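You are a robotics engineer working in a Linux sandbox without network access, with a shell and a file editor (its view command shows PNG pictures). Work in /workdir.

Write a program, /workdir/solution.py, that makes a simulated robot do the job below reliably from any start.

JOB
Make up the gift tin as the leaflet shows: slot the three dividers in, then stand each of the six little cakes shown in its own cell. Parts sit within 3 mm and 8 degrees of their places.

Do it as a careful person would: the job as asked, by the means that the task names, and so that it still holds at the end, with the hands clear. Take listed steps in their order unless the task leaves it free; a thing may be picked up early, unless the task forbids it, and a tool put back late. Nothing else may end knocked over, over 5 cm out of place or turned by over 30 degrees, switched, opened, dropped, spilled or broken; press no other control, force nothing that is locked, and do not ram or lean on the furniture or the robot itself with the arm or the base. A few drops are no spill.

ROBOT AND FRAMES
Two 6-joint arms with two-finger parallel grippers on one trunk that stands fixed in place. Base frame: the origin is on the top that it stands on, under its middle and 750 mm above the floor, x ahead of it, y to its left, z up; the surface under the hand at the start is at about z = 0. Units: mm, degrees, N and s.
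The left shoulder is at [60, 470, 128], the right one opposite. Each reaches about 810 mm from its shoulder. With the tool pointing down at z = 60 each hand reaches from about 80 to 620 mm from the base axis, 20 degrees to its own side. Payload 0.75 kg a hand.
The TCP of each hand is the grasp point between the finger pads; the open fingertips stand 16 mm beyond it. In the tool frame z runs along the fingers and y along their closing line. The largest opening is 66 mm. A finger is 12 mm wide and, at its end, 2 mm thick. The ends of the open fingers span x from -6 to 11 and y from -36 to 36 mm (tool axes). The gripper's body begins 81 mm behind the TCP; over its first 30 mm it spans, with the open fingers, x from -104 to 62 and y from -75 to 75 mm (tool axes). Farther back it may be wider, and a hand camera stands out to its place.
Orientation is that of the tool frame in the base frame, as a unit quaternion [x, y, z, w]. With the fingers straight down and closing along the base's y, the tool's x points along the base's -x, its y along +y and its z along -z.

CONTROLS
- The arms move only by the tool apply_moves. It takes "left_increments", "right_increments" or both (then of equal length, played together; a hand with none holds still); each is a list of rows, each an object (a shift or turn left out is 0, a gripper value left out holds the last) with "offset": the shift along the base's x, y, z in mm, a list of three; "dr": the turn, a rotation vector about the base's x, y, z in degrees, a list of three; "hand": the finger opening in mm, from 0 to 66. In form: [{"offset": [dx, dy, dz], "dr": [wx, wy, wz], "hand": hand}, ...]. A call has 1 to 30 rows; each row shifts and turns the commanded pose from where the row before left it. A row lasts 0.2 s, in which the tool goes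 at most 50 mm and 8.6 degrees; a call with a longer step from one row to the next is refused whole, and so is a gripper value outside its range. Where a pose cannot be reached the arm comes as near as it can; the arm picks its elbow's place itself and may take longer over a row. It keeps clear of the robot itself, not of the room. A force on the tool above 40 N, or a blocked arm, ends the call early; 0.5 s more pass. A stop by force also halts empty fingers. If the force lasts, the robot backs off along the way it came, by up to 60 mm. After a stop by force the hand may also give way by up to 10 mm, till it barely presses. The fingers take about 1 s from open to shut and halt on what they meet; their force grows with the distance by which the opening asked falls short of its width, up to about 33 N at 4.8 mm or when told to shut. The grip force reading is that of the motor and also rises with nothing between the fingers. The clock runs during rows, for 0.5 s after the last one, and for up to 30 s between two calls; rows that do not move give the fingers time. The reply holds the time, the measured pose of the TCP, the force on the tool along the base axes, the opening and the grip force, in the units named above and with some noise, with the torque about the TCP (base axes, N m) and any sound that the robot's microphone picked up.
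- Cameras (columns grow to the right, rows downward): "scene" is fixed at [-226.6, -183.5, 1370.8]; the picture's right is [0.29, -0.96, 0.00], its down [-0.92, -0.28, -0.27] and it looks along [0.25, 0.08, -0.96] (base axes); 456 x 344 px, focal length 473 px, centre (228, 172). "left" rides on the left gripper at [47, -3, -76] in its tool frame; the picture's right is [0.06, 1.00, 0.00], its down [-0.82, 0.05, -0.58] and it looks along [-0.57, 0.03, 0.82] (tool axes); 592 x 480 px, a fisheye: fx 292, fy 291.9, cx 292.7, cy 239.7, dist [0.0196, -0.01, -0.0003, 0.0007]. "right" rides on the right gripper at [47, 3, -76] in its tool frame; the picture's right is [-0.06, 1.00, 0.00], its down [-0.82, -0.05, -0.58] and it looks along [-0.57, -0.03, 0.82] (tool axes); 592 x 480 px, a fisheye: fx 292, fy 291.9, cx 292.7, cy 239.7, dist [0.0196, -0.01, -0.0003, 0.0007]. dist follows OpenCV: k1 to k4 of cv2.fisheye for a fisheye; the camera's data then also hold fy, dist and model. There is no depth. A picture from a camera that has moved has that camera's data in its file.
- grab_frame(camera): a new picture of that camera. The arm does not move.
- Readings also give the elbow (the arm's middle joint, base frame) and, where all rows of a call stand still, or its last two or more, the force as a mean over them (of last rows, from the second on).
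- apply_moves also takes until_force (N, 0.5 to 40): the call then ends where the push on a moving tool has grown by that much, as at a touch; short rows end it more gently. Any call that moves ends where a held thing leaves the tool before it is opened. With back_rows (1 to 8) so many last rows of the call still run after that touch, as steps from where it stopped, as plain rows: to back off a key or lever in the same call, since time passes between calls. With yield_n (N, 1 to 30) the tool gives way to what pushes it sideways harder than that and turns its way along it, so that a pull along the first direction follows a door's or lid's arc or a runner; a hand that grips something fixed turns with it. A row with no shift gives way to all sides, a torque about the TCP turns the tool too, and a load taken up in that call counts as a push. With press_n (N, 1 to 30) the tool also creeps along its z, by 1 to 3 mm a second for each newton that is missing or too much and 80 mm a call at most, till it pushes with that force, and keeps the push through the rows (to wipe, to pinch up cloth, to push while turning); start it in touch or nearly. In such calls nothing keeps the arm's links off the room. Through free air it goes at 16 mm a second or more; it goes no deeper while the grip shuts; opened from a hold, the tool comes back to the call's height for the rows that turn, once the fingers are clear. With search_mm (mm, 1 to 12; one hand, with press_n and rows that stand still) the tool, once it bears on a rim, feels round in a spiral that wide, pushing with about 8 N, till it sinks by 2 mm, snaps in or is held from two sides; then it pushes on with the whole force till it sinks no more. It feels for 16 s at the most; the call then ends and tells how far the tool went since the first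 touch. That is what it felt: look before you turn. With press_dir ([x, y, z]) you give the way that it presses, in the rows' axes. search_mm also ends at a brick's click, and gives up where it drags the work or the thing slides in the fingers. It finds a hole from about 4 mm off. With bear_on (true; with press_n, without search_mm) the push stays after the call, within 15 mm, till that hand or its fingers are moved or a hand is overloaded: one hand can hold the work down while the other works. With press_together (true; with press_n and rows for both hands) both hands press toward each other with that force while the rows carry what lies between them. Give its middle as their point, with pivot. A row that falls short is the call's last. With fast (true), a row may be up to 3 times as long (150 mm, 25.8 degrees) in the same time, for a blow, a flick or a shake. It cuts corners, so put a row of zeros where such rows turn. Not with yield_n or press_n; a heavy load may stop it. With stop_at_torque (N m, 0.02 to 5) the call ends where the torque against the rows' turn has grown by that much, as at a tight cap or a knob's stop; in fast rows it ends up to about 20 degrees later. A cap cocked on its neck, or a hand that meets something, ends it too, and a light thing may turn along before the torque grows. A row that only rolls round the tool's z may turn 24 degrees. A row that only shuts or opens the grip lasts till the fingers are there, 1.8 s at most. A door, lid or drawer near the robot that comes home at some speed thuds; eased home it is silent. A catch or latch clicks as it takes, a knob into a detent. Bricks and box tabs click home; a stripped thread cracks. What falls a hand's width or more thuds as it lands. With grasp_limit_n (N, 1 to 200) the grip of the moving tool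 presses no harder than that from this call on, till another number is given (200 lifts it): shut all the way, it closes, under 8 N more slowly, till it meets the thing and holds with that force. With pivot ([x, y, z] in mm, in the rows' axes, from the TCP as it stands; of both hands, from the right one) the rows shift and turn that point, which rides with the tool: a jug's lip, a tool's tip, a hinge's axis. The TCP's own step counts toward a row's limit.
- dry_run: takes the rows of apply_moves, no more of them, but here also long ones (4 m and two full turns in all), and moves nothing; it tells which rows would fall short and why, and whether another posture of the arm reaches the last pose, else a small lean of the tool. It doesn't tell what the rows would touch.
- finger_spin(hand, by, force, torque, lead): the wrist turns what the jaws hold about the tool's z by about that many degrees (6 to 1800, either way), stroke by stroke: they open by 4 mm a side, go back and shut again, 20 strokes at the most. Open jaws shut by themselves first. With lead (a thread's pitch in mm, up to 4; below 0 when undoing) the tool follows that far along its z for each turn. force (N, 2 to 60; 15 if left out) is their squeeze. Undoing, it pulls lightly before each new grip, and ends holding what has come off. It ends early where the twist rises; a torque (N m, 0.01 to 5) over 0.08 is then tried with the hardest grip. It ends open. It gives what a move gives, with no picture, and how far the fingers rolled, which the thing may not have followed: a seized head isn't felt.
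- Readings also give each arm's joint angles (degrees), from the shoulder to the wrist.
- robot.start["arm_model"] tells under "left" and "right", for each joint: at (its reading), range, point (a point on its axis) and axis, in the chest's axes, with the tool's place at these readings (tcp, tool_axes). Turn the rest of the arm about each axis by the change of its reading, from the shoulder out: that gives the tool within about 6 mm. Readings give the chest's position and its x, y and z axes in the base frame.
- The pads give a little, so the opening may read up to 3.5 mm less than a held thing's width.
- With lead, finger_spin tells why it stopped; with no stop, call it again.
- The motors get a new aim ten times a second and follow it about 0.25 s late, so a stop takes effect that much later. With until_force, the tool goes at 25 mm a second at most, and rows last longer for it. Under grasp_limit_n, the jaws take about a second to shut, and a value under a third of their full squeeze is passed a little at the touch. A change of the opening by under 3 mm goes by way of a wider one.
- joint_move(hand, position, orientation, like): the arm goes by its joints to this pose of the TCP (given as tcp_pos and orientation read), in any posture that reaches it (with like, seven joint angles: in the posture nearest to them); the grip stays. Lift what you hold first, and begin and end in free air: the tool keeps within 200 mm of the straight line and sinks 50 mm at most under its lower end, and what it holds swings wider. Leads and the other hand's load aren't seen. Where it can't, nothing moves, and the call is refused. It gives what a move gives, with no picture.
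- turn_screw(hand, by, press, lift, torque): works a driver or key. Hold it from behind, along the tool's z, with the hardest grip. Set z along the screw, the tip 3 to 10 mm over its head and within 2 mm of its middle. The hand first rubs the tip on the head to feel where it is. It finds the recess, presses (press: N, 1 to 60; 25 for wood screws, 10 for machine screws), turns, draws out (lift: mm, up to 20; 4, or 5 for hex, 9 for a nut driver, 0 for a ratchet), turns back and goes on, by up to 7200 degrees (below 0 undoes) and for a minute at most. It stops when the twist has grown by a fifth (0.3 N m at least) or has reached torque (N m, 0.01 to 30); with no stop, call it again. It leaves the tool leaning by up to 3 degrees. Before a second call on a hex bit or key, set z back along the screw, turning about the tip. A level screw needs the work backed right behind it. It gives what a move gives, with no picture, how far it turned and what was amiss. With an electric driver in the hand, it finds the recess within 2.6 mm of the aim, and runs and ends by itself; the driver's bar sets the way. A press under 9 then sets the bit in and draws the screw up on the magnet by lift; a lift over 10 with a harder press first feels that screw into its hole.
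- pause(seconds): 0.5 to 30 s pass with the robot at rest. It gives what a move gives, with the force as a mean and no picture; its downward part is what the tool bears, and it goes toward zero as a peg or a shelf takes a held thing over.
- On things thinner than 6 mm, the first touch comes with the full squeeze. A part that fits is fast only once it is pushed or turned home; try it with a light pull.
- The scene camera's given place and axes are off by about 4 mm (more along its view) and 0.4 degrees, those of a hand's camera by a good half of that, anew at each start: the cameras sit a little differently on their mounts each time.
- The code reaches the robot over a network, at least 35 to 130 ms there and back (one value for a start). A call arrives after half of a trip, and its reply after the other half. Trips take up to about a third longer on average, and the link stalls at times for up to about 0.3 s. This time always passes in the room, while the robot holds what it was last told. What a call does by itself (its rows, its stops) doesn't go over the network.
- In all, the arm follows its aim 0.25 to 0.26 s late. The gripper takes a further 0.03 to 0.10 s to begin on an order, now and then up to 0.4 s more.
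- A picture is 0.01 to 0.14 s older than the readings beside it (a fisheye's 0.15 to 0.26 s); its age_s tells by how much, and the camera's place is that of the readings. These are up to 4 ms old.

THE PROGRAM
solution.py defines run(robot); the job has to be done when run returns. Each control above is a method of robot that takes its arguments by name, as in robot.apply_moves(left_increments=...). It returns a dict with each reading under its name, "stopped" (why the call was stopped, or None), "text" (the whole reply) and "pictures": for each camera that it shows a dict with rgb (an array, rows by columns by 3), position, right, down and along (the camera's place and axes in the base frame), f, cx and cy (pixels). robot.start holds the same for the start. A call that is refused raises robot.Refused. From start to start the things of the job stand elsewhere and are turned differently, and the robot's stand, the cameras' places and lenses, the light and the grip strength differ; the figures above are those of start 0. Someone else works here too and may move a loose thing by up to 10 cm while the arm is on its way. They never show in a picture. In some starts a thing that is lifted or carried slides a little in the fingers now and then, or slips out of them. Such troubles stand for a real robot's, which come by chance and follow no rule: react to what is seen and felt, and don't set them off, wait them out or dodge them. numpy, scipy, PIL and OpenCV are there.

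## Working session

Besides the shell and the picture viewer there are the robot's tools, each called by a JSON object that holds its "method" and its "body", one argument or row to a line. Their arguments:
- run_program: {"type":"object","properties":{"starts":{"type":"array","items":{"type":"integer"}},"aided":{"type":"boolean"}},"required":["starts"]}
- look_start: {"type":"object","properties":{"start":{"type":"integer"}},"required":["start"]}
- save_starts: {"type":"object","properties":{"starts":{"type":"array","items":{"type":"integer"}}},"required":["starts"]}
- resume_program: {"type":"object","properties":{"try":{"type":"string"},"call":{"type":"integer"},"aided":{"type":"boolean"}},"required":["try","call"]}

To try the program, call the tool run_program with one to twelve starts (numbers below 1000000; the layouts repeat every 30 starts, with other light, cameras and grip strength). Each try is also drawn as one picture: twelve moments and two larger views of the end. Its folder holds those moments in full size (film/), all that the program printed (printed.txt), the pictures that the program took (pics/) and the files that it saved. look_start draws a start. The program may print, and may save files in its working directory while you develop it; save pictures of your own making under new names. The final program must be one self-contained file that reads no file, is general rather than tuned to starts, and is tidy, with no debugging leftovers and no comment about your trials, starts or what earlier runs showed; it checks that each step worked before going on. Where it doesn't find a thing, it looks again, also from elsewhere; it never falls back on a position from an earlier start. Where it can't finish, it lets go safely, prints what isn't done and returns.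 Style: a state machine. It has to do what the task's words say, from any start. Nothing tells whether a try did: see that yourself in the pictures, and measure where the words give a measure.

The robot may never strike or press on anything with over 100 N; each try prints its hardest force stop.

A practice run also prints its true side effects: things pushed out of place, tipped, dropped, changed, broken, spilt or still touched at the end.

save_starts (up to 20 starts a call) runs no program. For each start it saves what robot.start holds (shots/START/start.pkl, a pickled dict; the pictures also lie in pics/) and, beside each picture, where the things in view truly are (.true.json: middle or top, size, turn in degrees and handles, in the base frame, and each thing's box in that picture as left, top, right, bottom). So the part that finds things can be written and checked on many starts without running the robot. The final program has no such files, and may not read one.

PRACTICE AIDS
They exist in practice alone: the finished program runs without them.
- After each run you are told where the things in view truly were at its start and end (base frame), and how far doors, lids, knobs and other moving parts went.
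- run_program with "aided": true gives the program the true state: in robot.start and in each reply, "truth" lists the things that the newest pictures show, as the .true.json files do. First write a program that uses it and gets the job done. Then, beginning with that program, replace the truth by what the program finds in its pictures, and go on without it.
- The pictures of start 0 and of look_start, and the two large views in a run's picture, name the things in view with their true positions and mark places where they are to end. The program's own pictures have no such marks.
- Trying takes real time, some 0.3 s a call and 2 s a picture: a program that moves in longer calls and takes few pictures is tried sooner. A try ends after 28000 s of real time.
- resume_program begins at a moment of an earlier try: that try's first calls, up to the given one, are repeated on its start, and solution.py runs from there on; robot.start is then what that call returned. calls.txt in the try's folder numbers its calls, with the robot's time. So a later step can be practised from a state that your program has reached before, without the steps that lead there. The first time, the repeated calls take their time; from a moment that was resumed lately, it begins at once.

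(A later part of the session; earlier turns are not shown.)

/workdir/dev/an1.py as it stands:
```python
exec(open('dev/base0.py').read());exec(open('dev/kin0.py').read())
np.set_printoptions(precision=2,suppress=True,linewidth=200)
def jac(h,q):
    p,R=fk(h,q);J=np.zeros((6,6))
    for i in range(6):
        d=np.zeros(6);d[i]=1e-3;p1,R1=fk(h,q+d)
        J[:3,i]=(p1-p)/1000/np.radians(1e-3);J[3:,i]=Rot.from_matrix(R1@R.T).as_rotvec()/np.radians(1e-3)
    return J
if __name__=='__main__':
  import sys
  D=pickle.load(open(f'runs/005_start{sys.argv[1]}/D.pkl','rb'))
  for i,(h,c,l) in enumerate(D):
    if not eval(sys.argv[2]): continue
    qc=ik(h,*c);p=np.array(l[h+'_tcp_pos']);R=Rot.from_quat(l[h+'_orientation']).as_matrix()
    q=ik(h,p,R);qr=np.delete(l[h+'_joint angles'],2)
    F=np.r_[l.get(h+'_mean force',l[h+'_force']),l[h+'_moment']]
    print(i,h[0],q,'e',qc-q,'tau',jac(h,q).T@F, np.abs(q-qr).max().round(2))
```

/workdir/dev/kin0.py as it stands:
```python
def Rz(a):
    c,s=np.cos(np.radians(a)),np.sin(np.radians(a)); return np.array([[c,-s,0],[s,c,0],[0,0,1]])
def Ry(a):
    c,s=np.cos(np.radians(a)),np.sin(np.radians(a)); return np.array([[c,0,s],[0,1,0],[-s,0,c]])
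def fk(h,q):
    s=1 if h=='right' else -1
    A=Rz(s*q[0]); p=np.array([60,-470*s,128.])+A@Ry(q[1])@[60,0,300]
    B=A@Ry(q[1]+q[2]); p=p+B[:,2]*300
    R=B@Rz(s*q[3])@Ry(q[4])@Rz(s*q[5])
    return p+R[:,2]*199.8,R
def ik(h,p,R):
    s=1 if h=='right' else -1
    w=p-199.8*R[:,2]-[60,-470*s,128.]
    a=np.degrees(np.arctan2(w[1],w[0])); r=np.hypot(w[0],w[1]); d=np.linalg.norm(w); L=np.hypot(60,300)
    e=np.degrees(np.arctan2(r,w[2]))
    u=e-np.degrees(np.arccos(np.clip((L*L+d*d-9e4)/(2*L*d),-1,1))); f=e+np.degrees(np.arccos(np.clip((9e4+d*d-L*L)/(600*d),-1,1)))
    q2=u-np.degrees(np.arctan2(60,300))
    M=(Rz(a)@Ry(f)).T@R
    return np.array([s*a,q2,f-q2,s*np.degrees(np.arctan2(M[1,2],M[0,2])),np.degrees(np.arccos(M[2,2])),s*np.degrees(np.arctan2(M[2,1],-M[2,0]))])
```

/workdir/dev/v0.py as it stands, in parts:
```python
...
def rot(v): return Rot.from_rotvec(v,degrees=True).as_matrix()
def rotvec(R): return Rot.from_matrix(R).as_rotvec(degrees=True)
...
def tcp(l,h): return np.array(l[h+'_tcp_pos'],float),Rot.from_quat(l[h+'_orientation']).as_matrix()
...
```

View /workdir/pics/m.png

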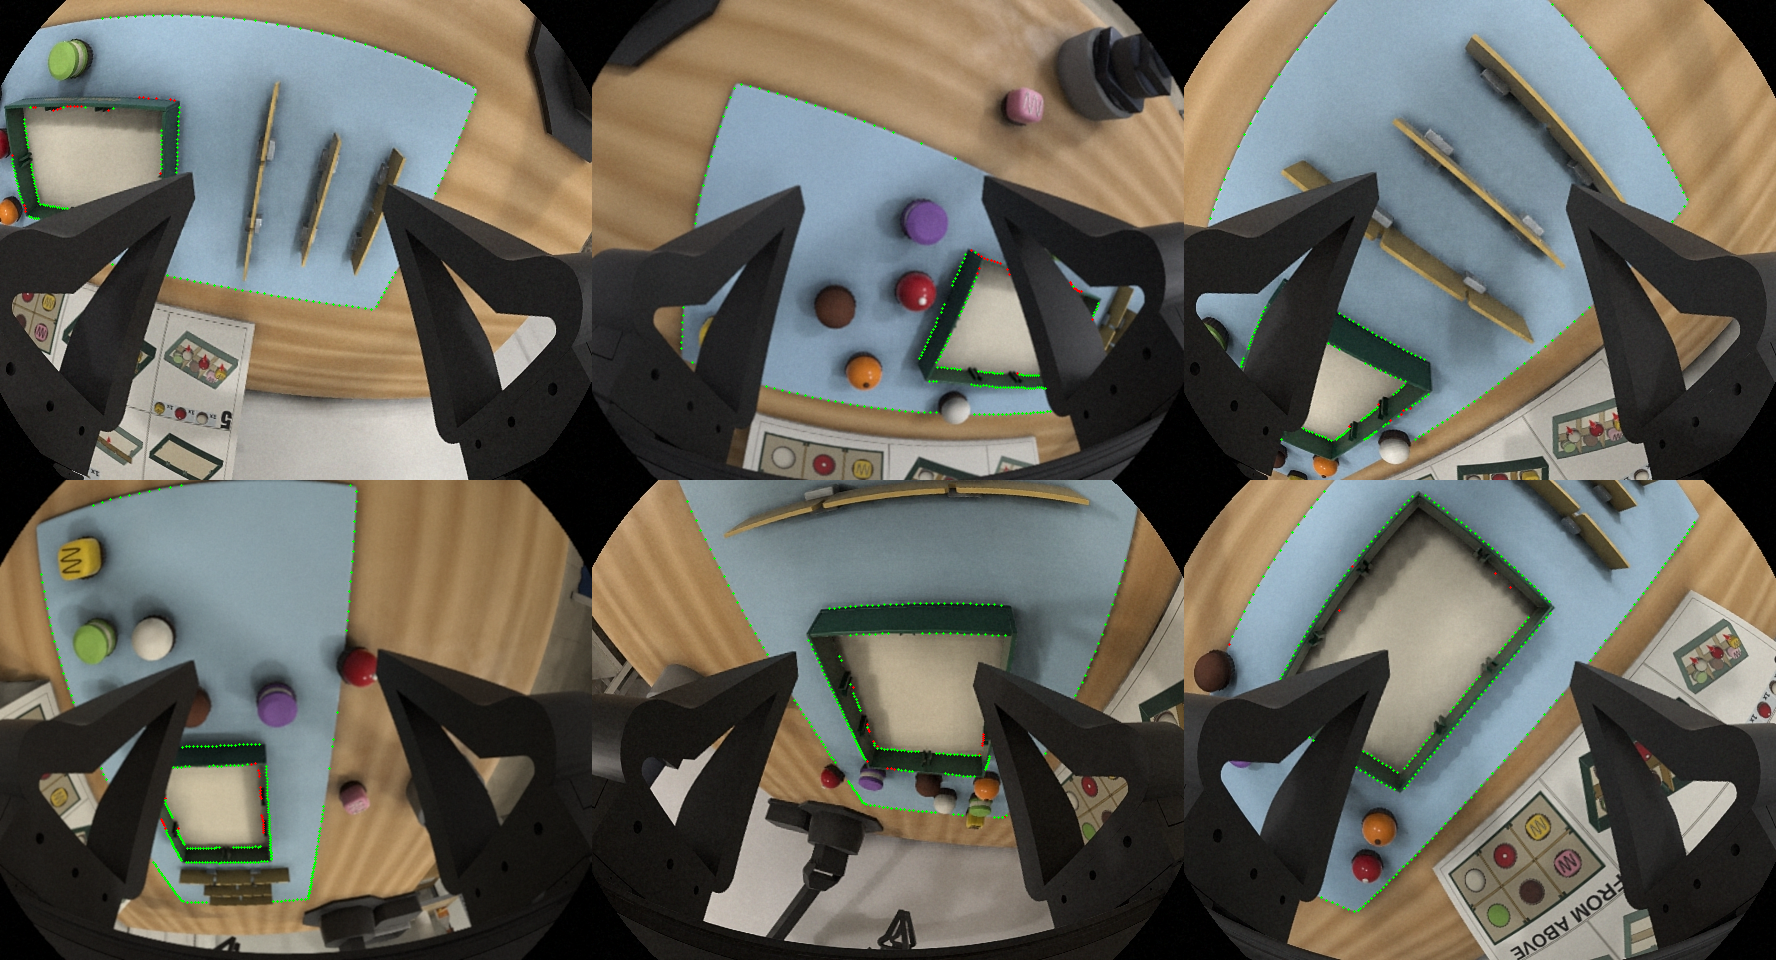

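```bash
cd /workdir; cat > dev/an3.py <<'E'
import sys; sys.path.insert(0,'dev')
from an1 import *
from v0 import rot,tcp
O=pickle.load(open('dev/loc.pkl','rb'))
for r in ['005_start2','005_start21','005_start54']:
  for h in('left','right'):
    rows=[];pq=None
    for o in O:
        if o['r']!=r or o['h']!=h: continue
        p,R=tcp(o['last'],h);q=ik(h,p,R);qt=ik(h,p+o['x'][:3],rot(o['x'][3:])@R)
        d=np.zeros(6) if pq is None else np.clip(d+(q-pq)/.4,-1,1);pq=q
        if o['sd'][:3].max()<.8 and d.any(): rows.append((q,qt-q,d,o['x'],o['sd'],R))
    print(r,h,len(rows),'mean',np.mean([x[1] for x in rows],0),'sd',np.std([x[1] for x in rows],0))
    if r[-1]=='1' and h=='right':
        for x in rows: print('   ',x[0].round(0),x[1],x[2].round(0))
    for name in['off','off+grav','off+bl','off+grav+bl','off+grav+bl+tool','all','cart','cart+off+bl']:
        A=[];b=[];w=[]
        for q,dq,d,x,sd,R in rows:
            J=jac(h,q);J[:3]*=17.45;c=[]
            p=fk(h,q)[0];rr=np.hypot(p[0]-60,abs(p[1]-(470 if h=='left' else -470)))/500
            if 'off' in name or name=='all': c.append(J)
            if 'grav' in name or name=='all': c.append(np.c_[J[:,1]*rr,J[:,2]*J[2,2]/6,J[:,4]*J[2,4]/3,J[:,3]*J[2,3]/3])
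            if 'bl' in name or name=='all': c.append(J*d)
            if 'tool' in name or name=='all': c.append(np.vstack([R,np.zeros((3,3))]))
            if name=='all' or 'cart' in name: c.append(np.eye(6))
            A.append(np.hstack(c));b.append(x);w.append(1/(sd+[.2,.2,.2,.05,.05,.05]))
        A=np.vstack(A);b=np.concatenate(b);w=np.concatenate(w)
        s=np.linalg.solve((A*w[:,None]**2).T@A+np.eye(A.shape[1])*.02,(A*w[:,None]**2).T@b)
        print('   %-18s'%name,(A@s-b).reshape(-1,6).std(0), s if name in('off+grav+bl+tool',) else '')
E
python3 dev/an3.py
```

```text
005_start2 left 21 mean [ 0.92 -0.77  1.08 -0.6  -1.56  9.35] sd [0.3  0.63 1.3  0.51 0.77 0.57]
   off                [1.21 1.09 1.24 0.2  0.26 0.13] 
   off+grav           [1.21 1.18 0.69 0.23 0.27 0.13] 
   off+bl             [0.85 1.03 1.17 0.2  0.25 0.16] 
   off+grav+bl        [0.86 1.14 0.72 0.2  0.28 0.15] 
   off+grav+bl+tool   [0.91 0.84 0.67 0.17 0.27 0.14] [ 0.58 -0.65  1.23 -0.32 -1.23  8.83  0.33  1.01 -0.79 -0.03  0.05 -0.04 -0.07  0.02  0.05 -0.03  1.1  -1.68  0.33]
   all                [0.71 0.61 0.57 0.14 0.18 0.13] 
   cart               [1.82 0.9  1.54 1.08 2.24 0.33] 
   cart+off+bl        [0.87 0.76 0.64 0.15 0.21 0.14] 
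005_start2 right 20 mean [-0.11  0.65 -1.33 -1.16  2.62 -0.81] sd [0.23 0.34 0.5  0.16 0.36 0.31]
   off                [1.27 1.06 0.97 0.16 0.22 0.18] 
   off+grav           [1.2  1.   0.75 0.15 0.22 0.18] 
   off+bl             [1.16 1.1  0.81 0.18 0.23 0.18] 
   off+grav+bl        [1.15 0.96 0.63 0.17 0.22 0.17] 
   off+grav+bl+tool   [1.   0.89 0.64 0.18 0.19 0.16] [-0.06  1.33 -0.97 -1.15  2.11 -0.83 -0.77 -0.07 -0.22  0.38  0.01 -0.1  -0.07 -0.06  0.05 -0.03  0.31  0.29 -2.8 ]
   all                [0.52 0.73 0.72 0.16 0.2  0.14] 
   cart               [1.07 0.85 1.38 0.24 0.37 0.42] 
   cart+off+bl        [0.76 0.8  0.69 0.17 0.23 0.15] 
005_start21 left 21 mean [-1.05  0.14 -0.53  0.92  1.95 -1.75] sd [0.24 0.44 0.72 0.26 0.4  0.28]
   off                [1.09 1.69 0.36 0.13 0.24 0.11] 
   off+grav           [1.08 1.65 0.29 0.17 0.21 0.11] 
   off+bl             [0.91 1.63 0.47 0.14 0.22 0.1 ] 
   off+grav+bl        [0.84 1.45 0.39 0.2  0.2  0.09] 
   off+grav+bl+tool   [0.85 1.43 0.44 0.18 0.18 0.09] [-0.87  0.57 -0.79  0.89  1.64 -1.55 -0.43 -0.51 -0.07  0.13  0.02 -0.13 -0.17  0.04  0.02 -0.02  0.55  0.57 -1.53]
   all                [0.53 1.09 0.43 0.11 0.15 0.09] 
   cart               [0.46 2.07 1.35 0.33 0.25 0.27] 
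   cart+off+bl        [0.52 1.38 0.37 0.1  0.13 0.08] 
005_start21 right 21 mean [ 1.88  0.43 -0.87 -4.34  0.17 -1.58] sd [0.16 0.21 0.35 0.24 0.32 0.35]
    [ 59.  39.  62.   3. 100.  56.] [ 1.71  0.63 -1.22 -4.22  0.31 -1.92] [ 1.  1. -1. -1.  1.  1.]
    [ 57.  47.  36.  11. 112.  40.] [ 1.72  0.81 -1.76 -4.25  0.48 -1.69] [-1.  1. -1.  1.  1. -1.]
    [ 57.  45.  41.  11. 106.  38.] [ 1.7   0.52 -1.13 -4.26  0.13 -1.89] [-1. -1.  1.  1. -1. -1.]
    [ 63.  19.  79.  -8.  87. -44.] [ 1.89  0.44 -0.89 -4.46  0.23 -1.69] [ 1. -1.  1. -1. -1. -1.]
    [ 63.  17.  81.  -7.  85. -45.] [ 1.86  0.45 -0.82 -4.4   0.18 -1.7 ] [ 1. -1.  1.  1. -1. -1.]
    [ 50.  -0. 105.   7.  79.   8.] [ 1.84  0.2  -0.54 -4.18 -0.05 -1.64] [-1. -1.  1.  1. -1.  1.]
    [ 48.   3. 101.   9.  84.   2.] [ 1.96  0.45 -0.83 -4.19  0.15 -1.49] [-1.  1. -1.  1.  1. -1.]
    [ 49.   2. 107.  20.  83.  21.] [ 1.77  0.38 -0.84 -4.14  0.12 -1.8 ] [ 1. -1.  1.  1.  1.  1.]
    [ 51.  -2. 110.  19.  79.  24.] [ 1.68  0.64 -1.06 -4.03  0.3  -1.8 ] [ 1. -1.  1.  0. -1.  1.]
    [67. 16. 97. -6. 58.  7.] [ 1.91  0.52 -0.99 -4.5   0.55 -1.37] [ 1.  1. -1. -1. -1. -1.]
    [67. 21. 89. -7. 67.  5.] [ 1.97  0.51 -1.24 -4.44  1.09 -1.25] [ 1.  1. -1. -1.  1. -1.]
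    [ 61.   3. 109. -13.  78.  16.] [ 1.82  0.52 -0.81 -4.18  0.25 -1.96] [-1. -1.  1. -1.  1.  1.]
    [ 60.   0. 111.  -9.  73.  17.] [ 1.71  0.   -0.27 -4.06 -0.12 -2.26] [-1. -1.  1.  1. -1.  1.]
    [ 51.  -7. 118.  14.  54. -57.] [ 2.08  0.18 -0.37 -4.73 -0.3  -1.22] [-1. -1.  1.  1. -1. -1.]
    [ 51.  -9. 121.  17.  47. -57.] [ 2.07  0.16 -0.38 -4.81 -0.3  -1.17] [-1. -1.  1.  1. -1. -1.]
    [ 53.  -7. 113.   8.  79. -40.] [ 2.1   0.16 -0.47 -4.31 -0.21 -1.37] [ 1.  1. -1. -1.  1.  1.]
    [ 53.  -3. 109.   8.  83. -35.] [ 1.96  0.23 -0.54 -4.21 -0.13 -1.56] [ 1.  1. -1. -1.  1.  1.]
    [ 54.  -4. 116.  19.  65.  45.] [ 1.74  0.74 -1.21 -4.24  0.38 -1.61] [ 1. -1.  1.  1. -1.  1.]
    [ 54.  -2. 114.  21.  71.  43.] [ 1.73  0.67 -1.12 -4.17  0.21 -1.65] [ 0.  1. -1.  1.  1. -1.]
    [ 58.   3. 102.  10.  65.  -7.] [ 1.85  0.48 -0.76 -4.42 -0.07 -1.54] [ 1.  1. -1. -1. -1. -1.]
    [ 59.   2. 104.   8.  61.  -4.] [ 2.32  0.38 -0.97 -4.93  0.45 -0.55] [ 1. -1.  1. -1. -1.  1.]
   off                [0.95 0.66 0.59 0.2  0.18 0.17] 
   off+grav           [0.96 0.58 0.45 0.17 0.22 0.17] 
   off+bl             [0.94 0.63 0.58 0.2  0.19 0.17] 
   off+grav+bl        [0.94 0.56 0.46 0.17 0.23 0.16] 
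   off+grav+bl+tool   [0.6  0.62 0.44 0.18 0.18 0.16] [ 1.7   0.67 -0.95 -4.29  0.05 -1.8  -0.32 -0.27  0.03  0.44  0.   -0.01 -0.01 -0.03  0.02 -0.03 -0.45  1.13 -0.99]
   all                [0.5  0.53 0.47 0.14 0.16 0.15] 
   cart               [1.89 1.99 2.29 0.28 0.4  0.58] 
   cart+off+bl        [0.76 0.49 0.48 0.15 0.18 0.15] 
005_start54 left 21 mean [ 1.01 -1.13  1.15 -0.21 -2.13  0.09] sd [0.23 0.6  1.06 0.45 0.69 0.47]
   off                [0.88 1.14 1.27 0.29 0.23 0.13] 
   off+grav           [0.75 1.19 1.   0.3  0.21 0.13] 
   off+bl             [0.58 1.11 1.19 0.28 0.24 0.17] 
   off+grav+bl        [0.58 1.16 0.92 0.29 0.23 0.16] 
   off+grav+bl+tool   [0.65 0.84 0.97 0.27 0.22 0.13] [ 0.8  -0.68  1.31 -0.11 -1.8  -0.21 -0.12  0.99 -0.69 -0.46  0.02 -0.08 -0.06 -0.   -0.01 -0.01  1.23 -1.32  0.36]
   all                [0.53 0.72 0.83 0.25 0.15 0.11] 
   cart               [1.82 1.21 2.13 0.4  0.45 0.3 ] 
   cart+off+bl        [0.56 0.83 0.91 0.26 0.17 0.13] 
005_start54 right 21 mean [-0.56  0.27 -0.69  0.21  1.93  2.45] sd [0.21 0.19 0.27 0.14 0.27 0.31]
   off                [0.93 0.71 0.4  0.16 0.16 0.15] 
   off+grav           [0.89 0.68 0.3  0.16 0.14 0.15] 
   off+bl             [0.88 0.74 0.39 0.16 0.16 0.14] 
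   off+grav+bl        [0.88 0.69 0.3  0.17 0.14 0.14] 
   off+grav+bl+tool   [0.78 0.67 0.29 0.18 0.14 0.13] [-0.5   0.63 -0.47  0.16  1.64  2.47 -0.37  0.01 -0.11  0.24 -0.01 -0.02 -0.02 -0.03  0.01 -0.03  0.23  0.34 -1.72]
   all                [0.45 0.51 0.33 0.17 0.12 0.13] 
   cart               [0.62 0.92 0.96 0.39 0.69 0.36] 
   cart+off+bl        [0.62 0.53 0.34 0.16 0.14 0.13] 
```

```bash
cd /workdir; cat > dev/an4.py <<'E'
import sys; sys.path.insert(0,'dev')
from an1 import *
from v0 import rot,tcp,rotvec
D=pickle.load(open(f'runs/005_start21/D.pkl','rb'))
st=pickle.load(open('shots/21/start.pkl','rb'))
for dec in [8,2,1]:
  for hh in('left','right'):
    prev=tcp(st,hh);P,R=prev;E=[];pq=ik(hh,*prev)
    for i,(h,c,l) in enumerate(D):
        if h!=hh: continue
        d=c[0]-prev[0];w=rotvec(c[1]@prev[1].T);prev=c
        n=int(max(1,np.ceil(np.linalg.norm(d)/30),np.ceil(np.linalg.norm(w)/7)))
        P=P+n*np.round(d/n,dec);R=rot(n*np.round(w/n,dec))@R
        q=ik(h,*tcp(l,h));E.append(np.r_[ik(h,P,R)-q,np.sign(q-pq),P-tcp(l,h)[0],rotvec(R@tcp(l,h)[1].T),n]);pq=q
    E=np.array(E)[-44:]
    print(dec,hh,np.array([np.std(E[:,j]-np.polyval(np.polyfit(E[:,6+j],E[:,j],1),E[:,6+j])) for j in range(6)]),np.array([np.polyfit(E[:,6+j],E[:,j],1)[0] for j in range(6)]))
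    if dec==8 and hh=='left': print(E[:24])
E
python3 dev/an4.py
```

```text
8 left [0.59 0.97 1.81 1.29 1.5  2.56] [ 0.06  0.21  0.05  0.18  0.24 -0.1 ]
[[ 0.15  0.51 -0.92  0.56  0.02 -0.08  1.   -1.   -1.    1.    1.    1.   -0.83 -5.1   0.53 -0.59  0.3  -0.07  1.  ]
 [ 0.03  0.62 -1.03  0.68  0.43  0.13  1.    1.   -1.    1.   -1.    1.   -0.85 -4.08  0.24 -0.27  0.6   0.28  1.  ]
 [ 0.21  0.81 -1.24  0.39  0.65  0.17 -1.   -1.    1.    1.    1.    1.   -1.17 -4.36 -0.24  0.04  0.43  0.04  1.  ]
 [ 0.21  0.77 -1.15  0.5   0.25 -0.09  1.    1.   -1.    1.    1.    1.   -1.1  -5.43 -0.39 -0.34  0.37 -0.18  1.  ]
 [ 0.23  0.67 -1.01  0.3   0.22  0.08  1.    1.   -1.    1.    1.    1.   -0.83 -4.69 -0.33 -0.23  0.2  -0.07  1.  ]
 [ 0.07  0.84 -1.17  0.72  0.53 -0.29  1.   -1.    1.   -1.    1.    1.   -1.16 -4.44 -0.75 -0.15  0.72 -0.19  1.  ]
 [ 0.2   0.69 -1.12  0.57  0.28  0.11  1.    1.   -1.    1.    1.    1.   -1.4  -5.29  0.15 -0.37  0.43  0.04  1.  ]
 [ 0.19  0.73 -1.12  0.35  0.26 -0.09  1.    1.   -1.    1.    1.    1.   -0.64 -4.93 -0.24 -0.27  0.25 -0.21  1.  ]
 [ 0.21  0.64 -0.94  0.25  0.12  0.06 -1.    1.   -1.    1.    1.   -1.   -0.64 -4.53 -0.44 -0.26  0.14 -0.09  1.  ]
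 [ 0.11  0.67 -0.96  0.46  0.21 -0.09  1.   -1.    1.   -1.   -1.    1.   -0.64 -4.33 -0.54 -0.27  0.37 -0.09  1.  ]
 [ 0.09  0.64 -0.88  0.45  0.17 -0.12  1.    1.   -1.    1.    1.    1.   -0.54 -4.03 -0.64 -0.27  0.37 -0.09  1.  ]
 [-0.35  0.6  -0.06 -0.15 -0.35 -0.4  -1.   -1.    1.   -1.   -1.   -1.    2.6   0.2  -2.6   0.23  0.   -0.11  7.  ]
 [ 0.13  1.26 -0.72 -0.82 -0.4  -0.07 -1.    1.   -1.    1.    1.   -1.    4.5   1.6  -4.6   0.68  0.04 -0.62  7.  ]
 [ 0.14  1.21 -0.62 -0.79 -0.45  0.04 -1.    1.   -1.   -1.    1.   -1.    4.1   1.5  -4.7   0.71  0.04 -0.51  1.  ]
 [ 0.11  1.13 -0.55 -0.59 -0.58 -0.07  1.    1.   -1.   -1.    1.    1.    4.1   1.   -4.7   0.49 -0.07 -0.46  1.  ]
 [ 0.11  1.11 -0.51 -0.58 -0.49 -0.07 -1.    1.   -1.   -1.   -1.   -1.    3.6   1.   -4.6   0.49  0.04 -0.46  1.  ]
 [ 0.12  1.04 -0.43 -0.58 -0.5  -0.06 -1.    1.   -1.   -1.    1.   -1.    3.2   1.   -4.5   0.49  0.04 -0.46  1.  ]
 [ 0.2   0.84 -0.35 -0.66 -0.6   0.16 -1.    1.   -1.    1.    1.   -1.    3.2   0.9  -4.    0.62 -0.18 -0.37  1.  ]
 [ 0.21  0.9  -0.36 -0.64 -0.53  0.17 -1.   -1.    1.   -1.   -1.   -1.    3.    0.8  -4.1   0.62 -0.07 -0.37  1.  ]
 [ 0.23  0.89 -0.36 -0.62 -0.41  0.18 -1.    1.   -1.   -1.   -1.   -1.    2.6   0.7  -3.9   0.62  0.04 -0.37  1.  ]
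 [ 0.36  0.09 -0.63 -0.2  -0.26  0.19  1.   -1.    1.   -1.   -1.    1.    1.9  -3.8   2.7  -0.46 -0.69 -0.23  7.  ]
 [ 0.77 -0.2   0.26 -0.95 -1.37 -0.38  1.    1.   -1.    1.    1.   -1.   -0.64 -4.02 -1.17 -0.66 -1.47 -1.11 13.  ]
 [ 0.14  0.07 -0.09 -1.08 -0.9   0.45 -1.    1.   -1.   -1.    1.    1.    3.97 -1.26 -1.59 -0.06 -1.48  0.18  1.  ]
 [ 0.78  4.27 -8.35 -2.86  4.64  1.7   1.    1.   -1.   -1.    1.    1.    2.19 -5.99  3.22  1.6  -2.6   2.45  7.  ]]
8 right [0.34 0.44 0.59 0.51 0.62 0.51] [0.24 0.44 0.49 0.27 0.24 0.15]
2 left [0.61 0.99 1.85 1.33 1.53 2.62] [ 0.05  0.2   0.04  0.18  0.24 -0.12]
2 right [0.38 0.43 0.57 0.59 0.6  0.61] [0.24 0.43 0.49 0.29 0.22 0.12]
1 left [0.76 1.37 2.69 1.72 2.04 3.52] [ 0.03  0.14 -0.17  0.04  0.07 -0.27]
1 right [0.33 0.49 0.53 0.47 0.62 0.43] [0.26 0.4  0.44 0.24 0.18 0.24]
```

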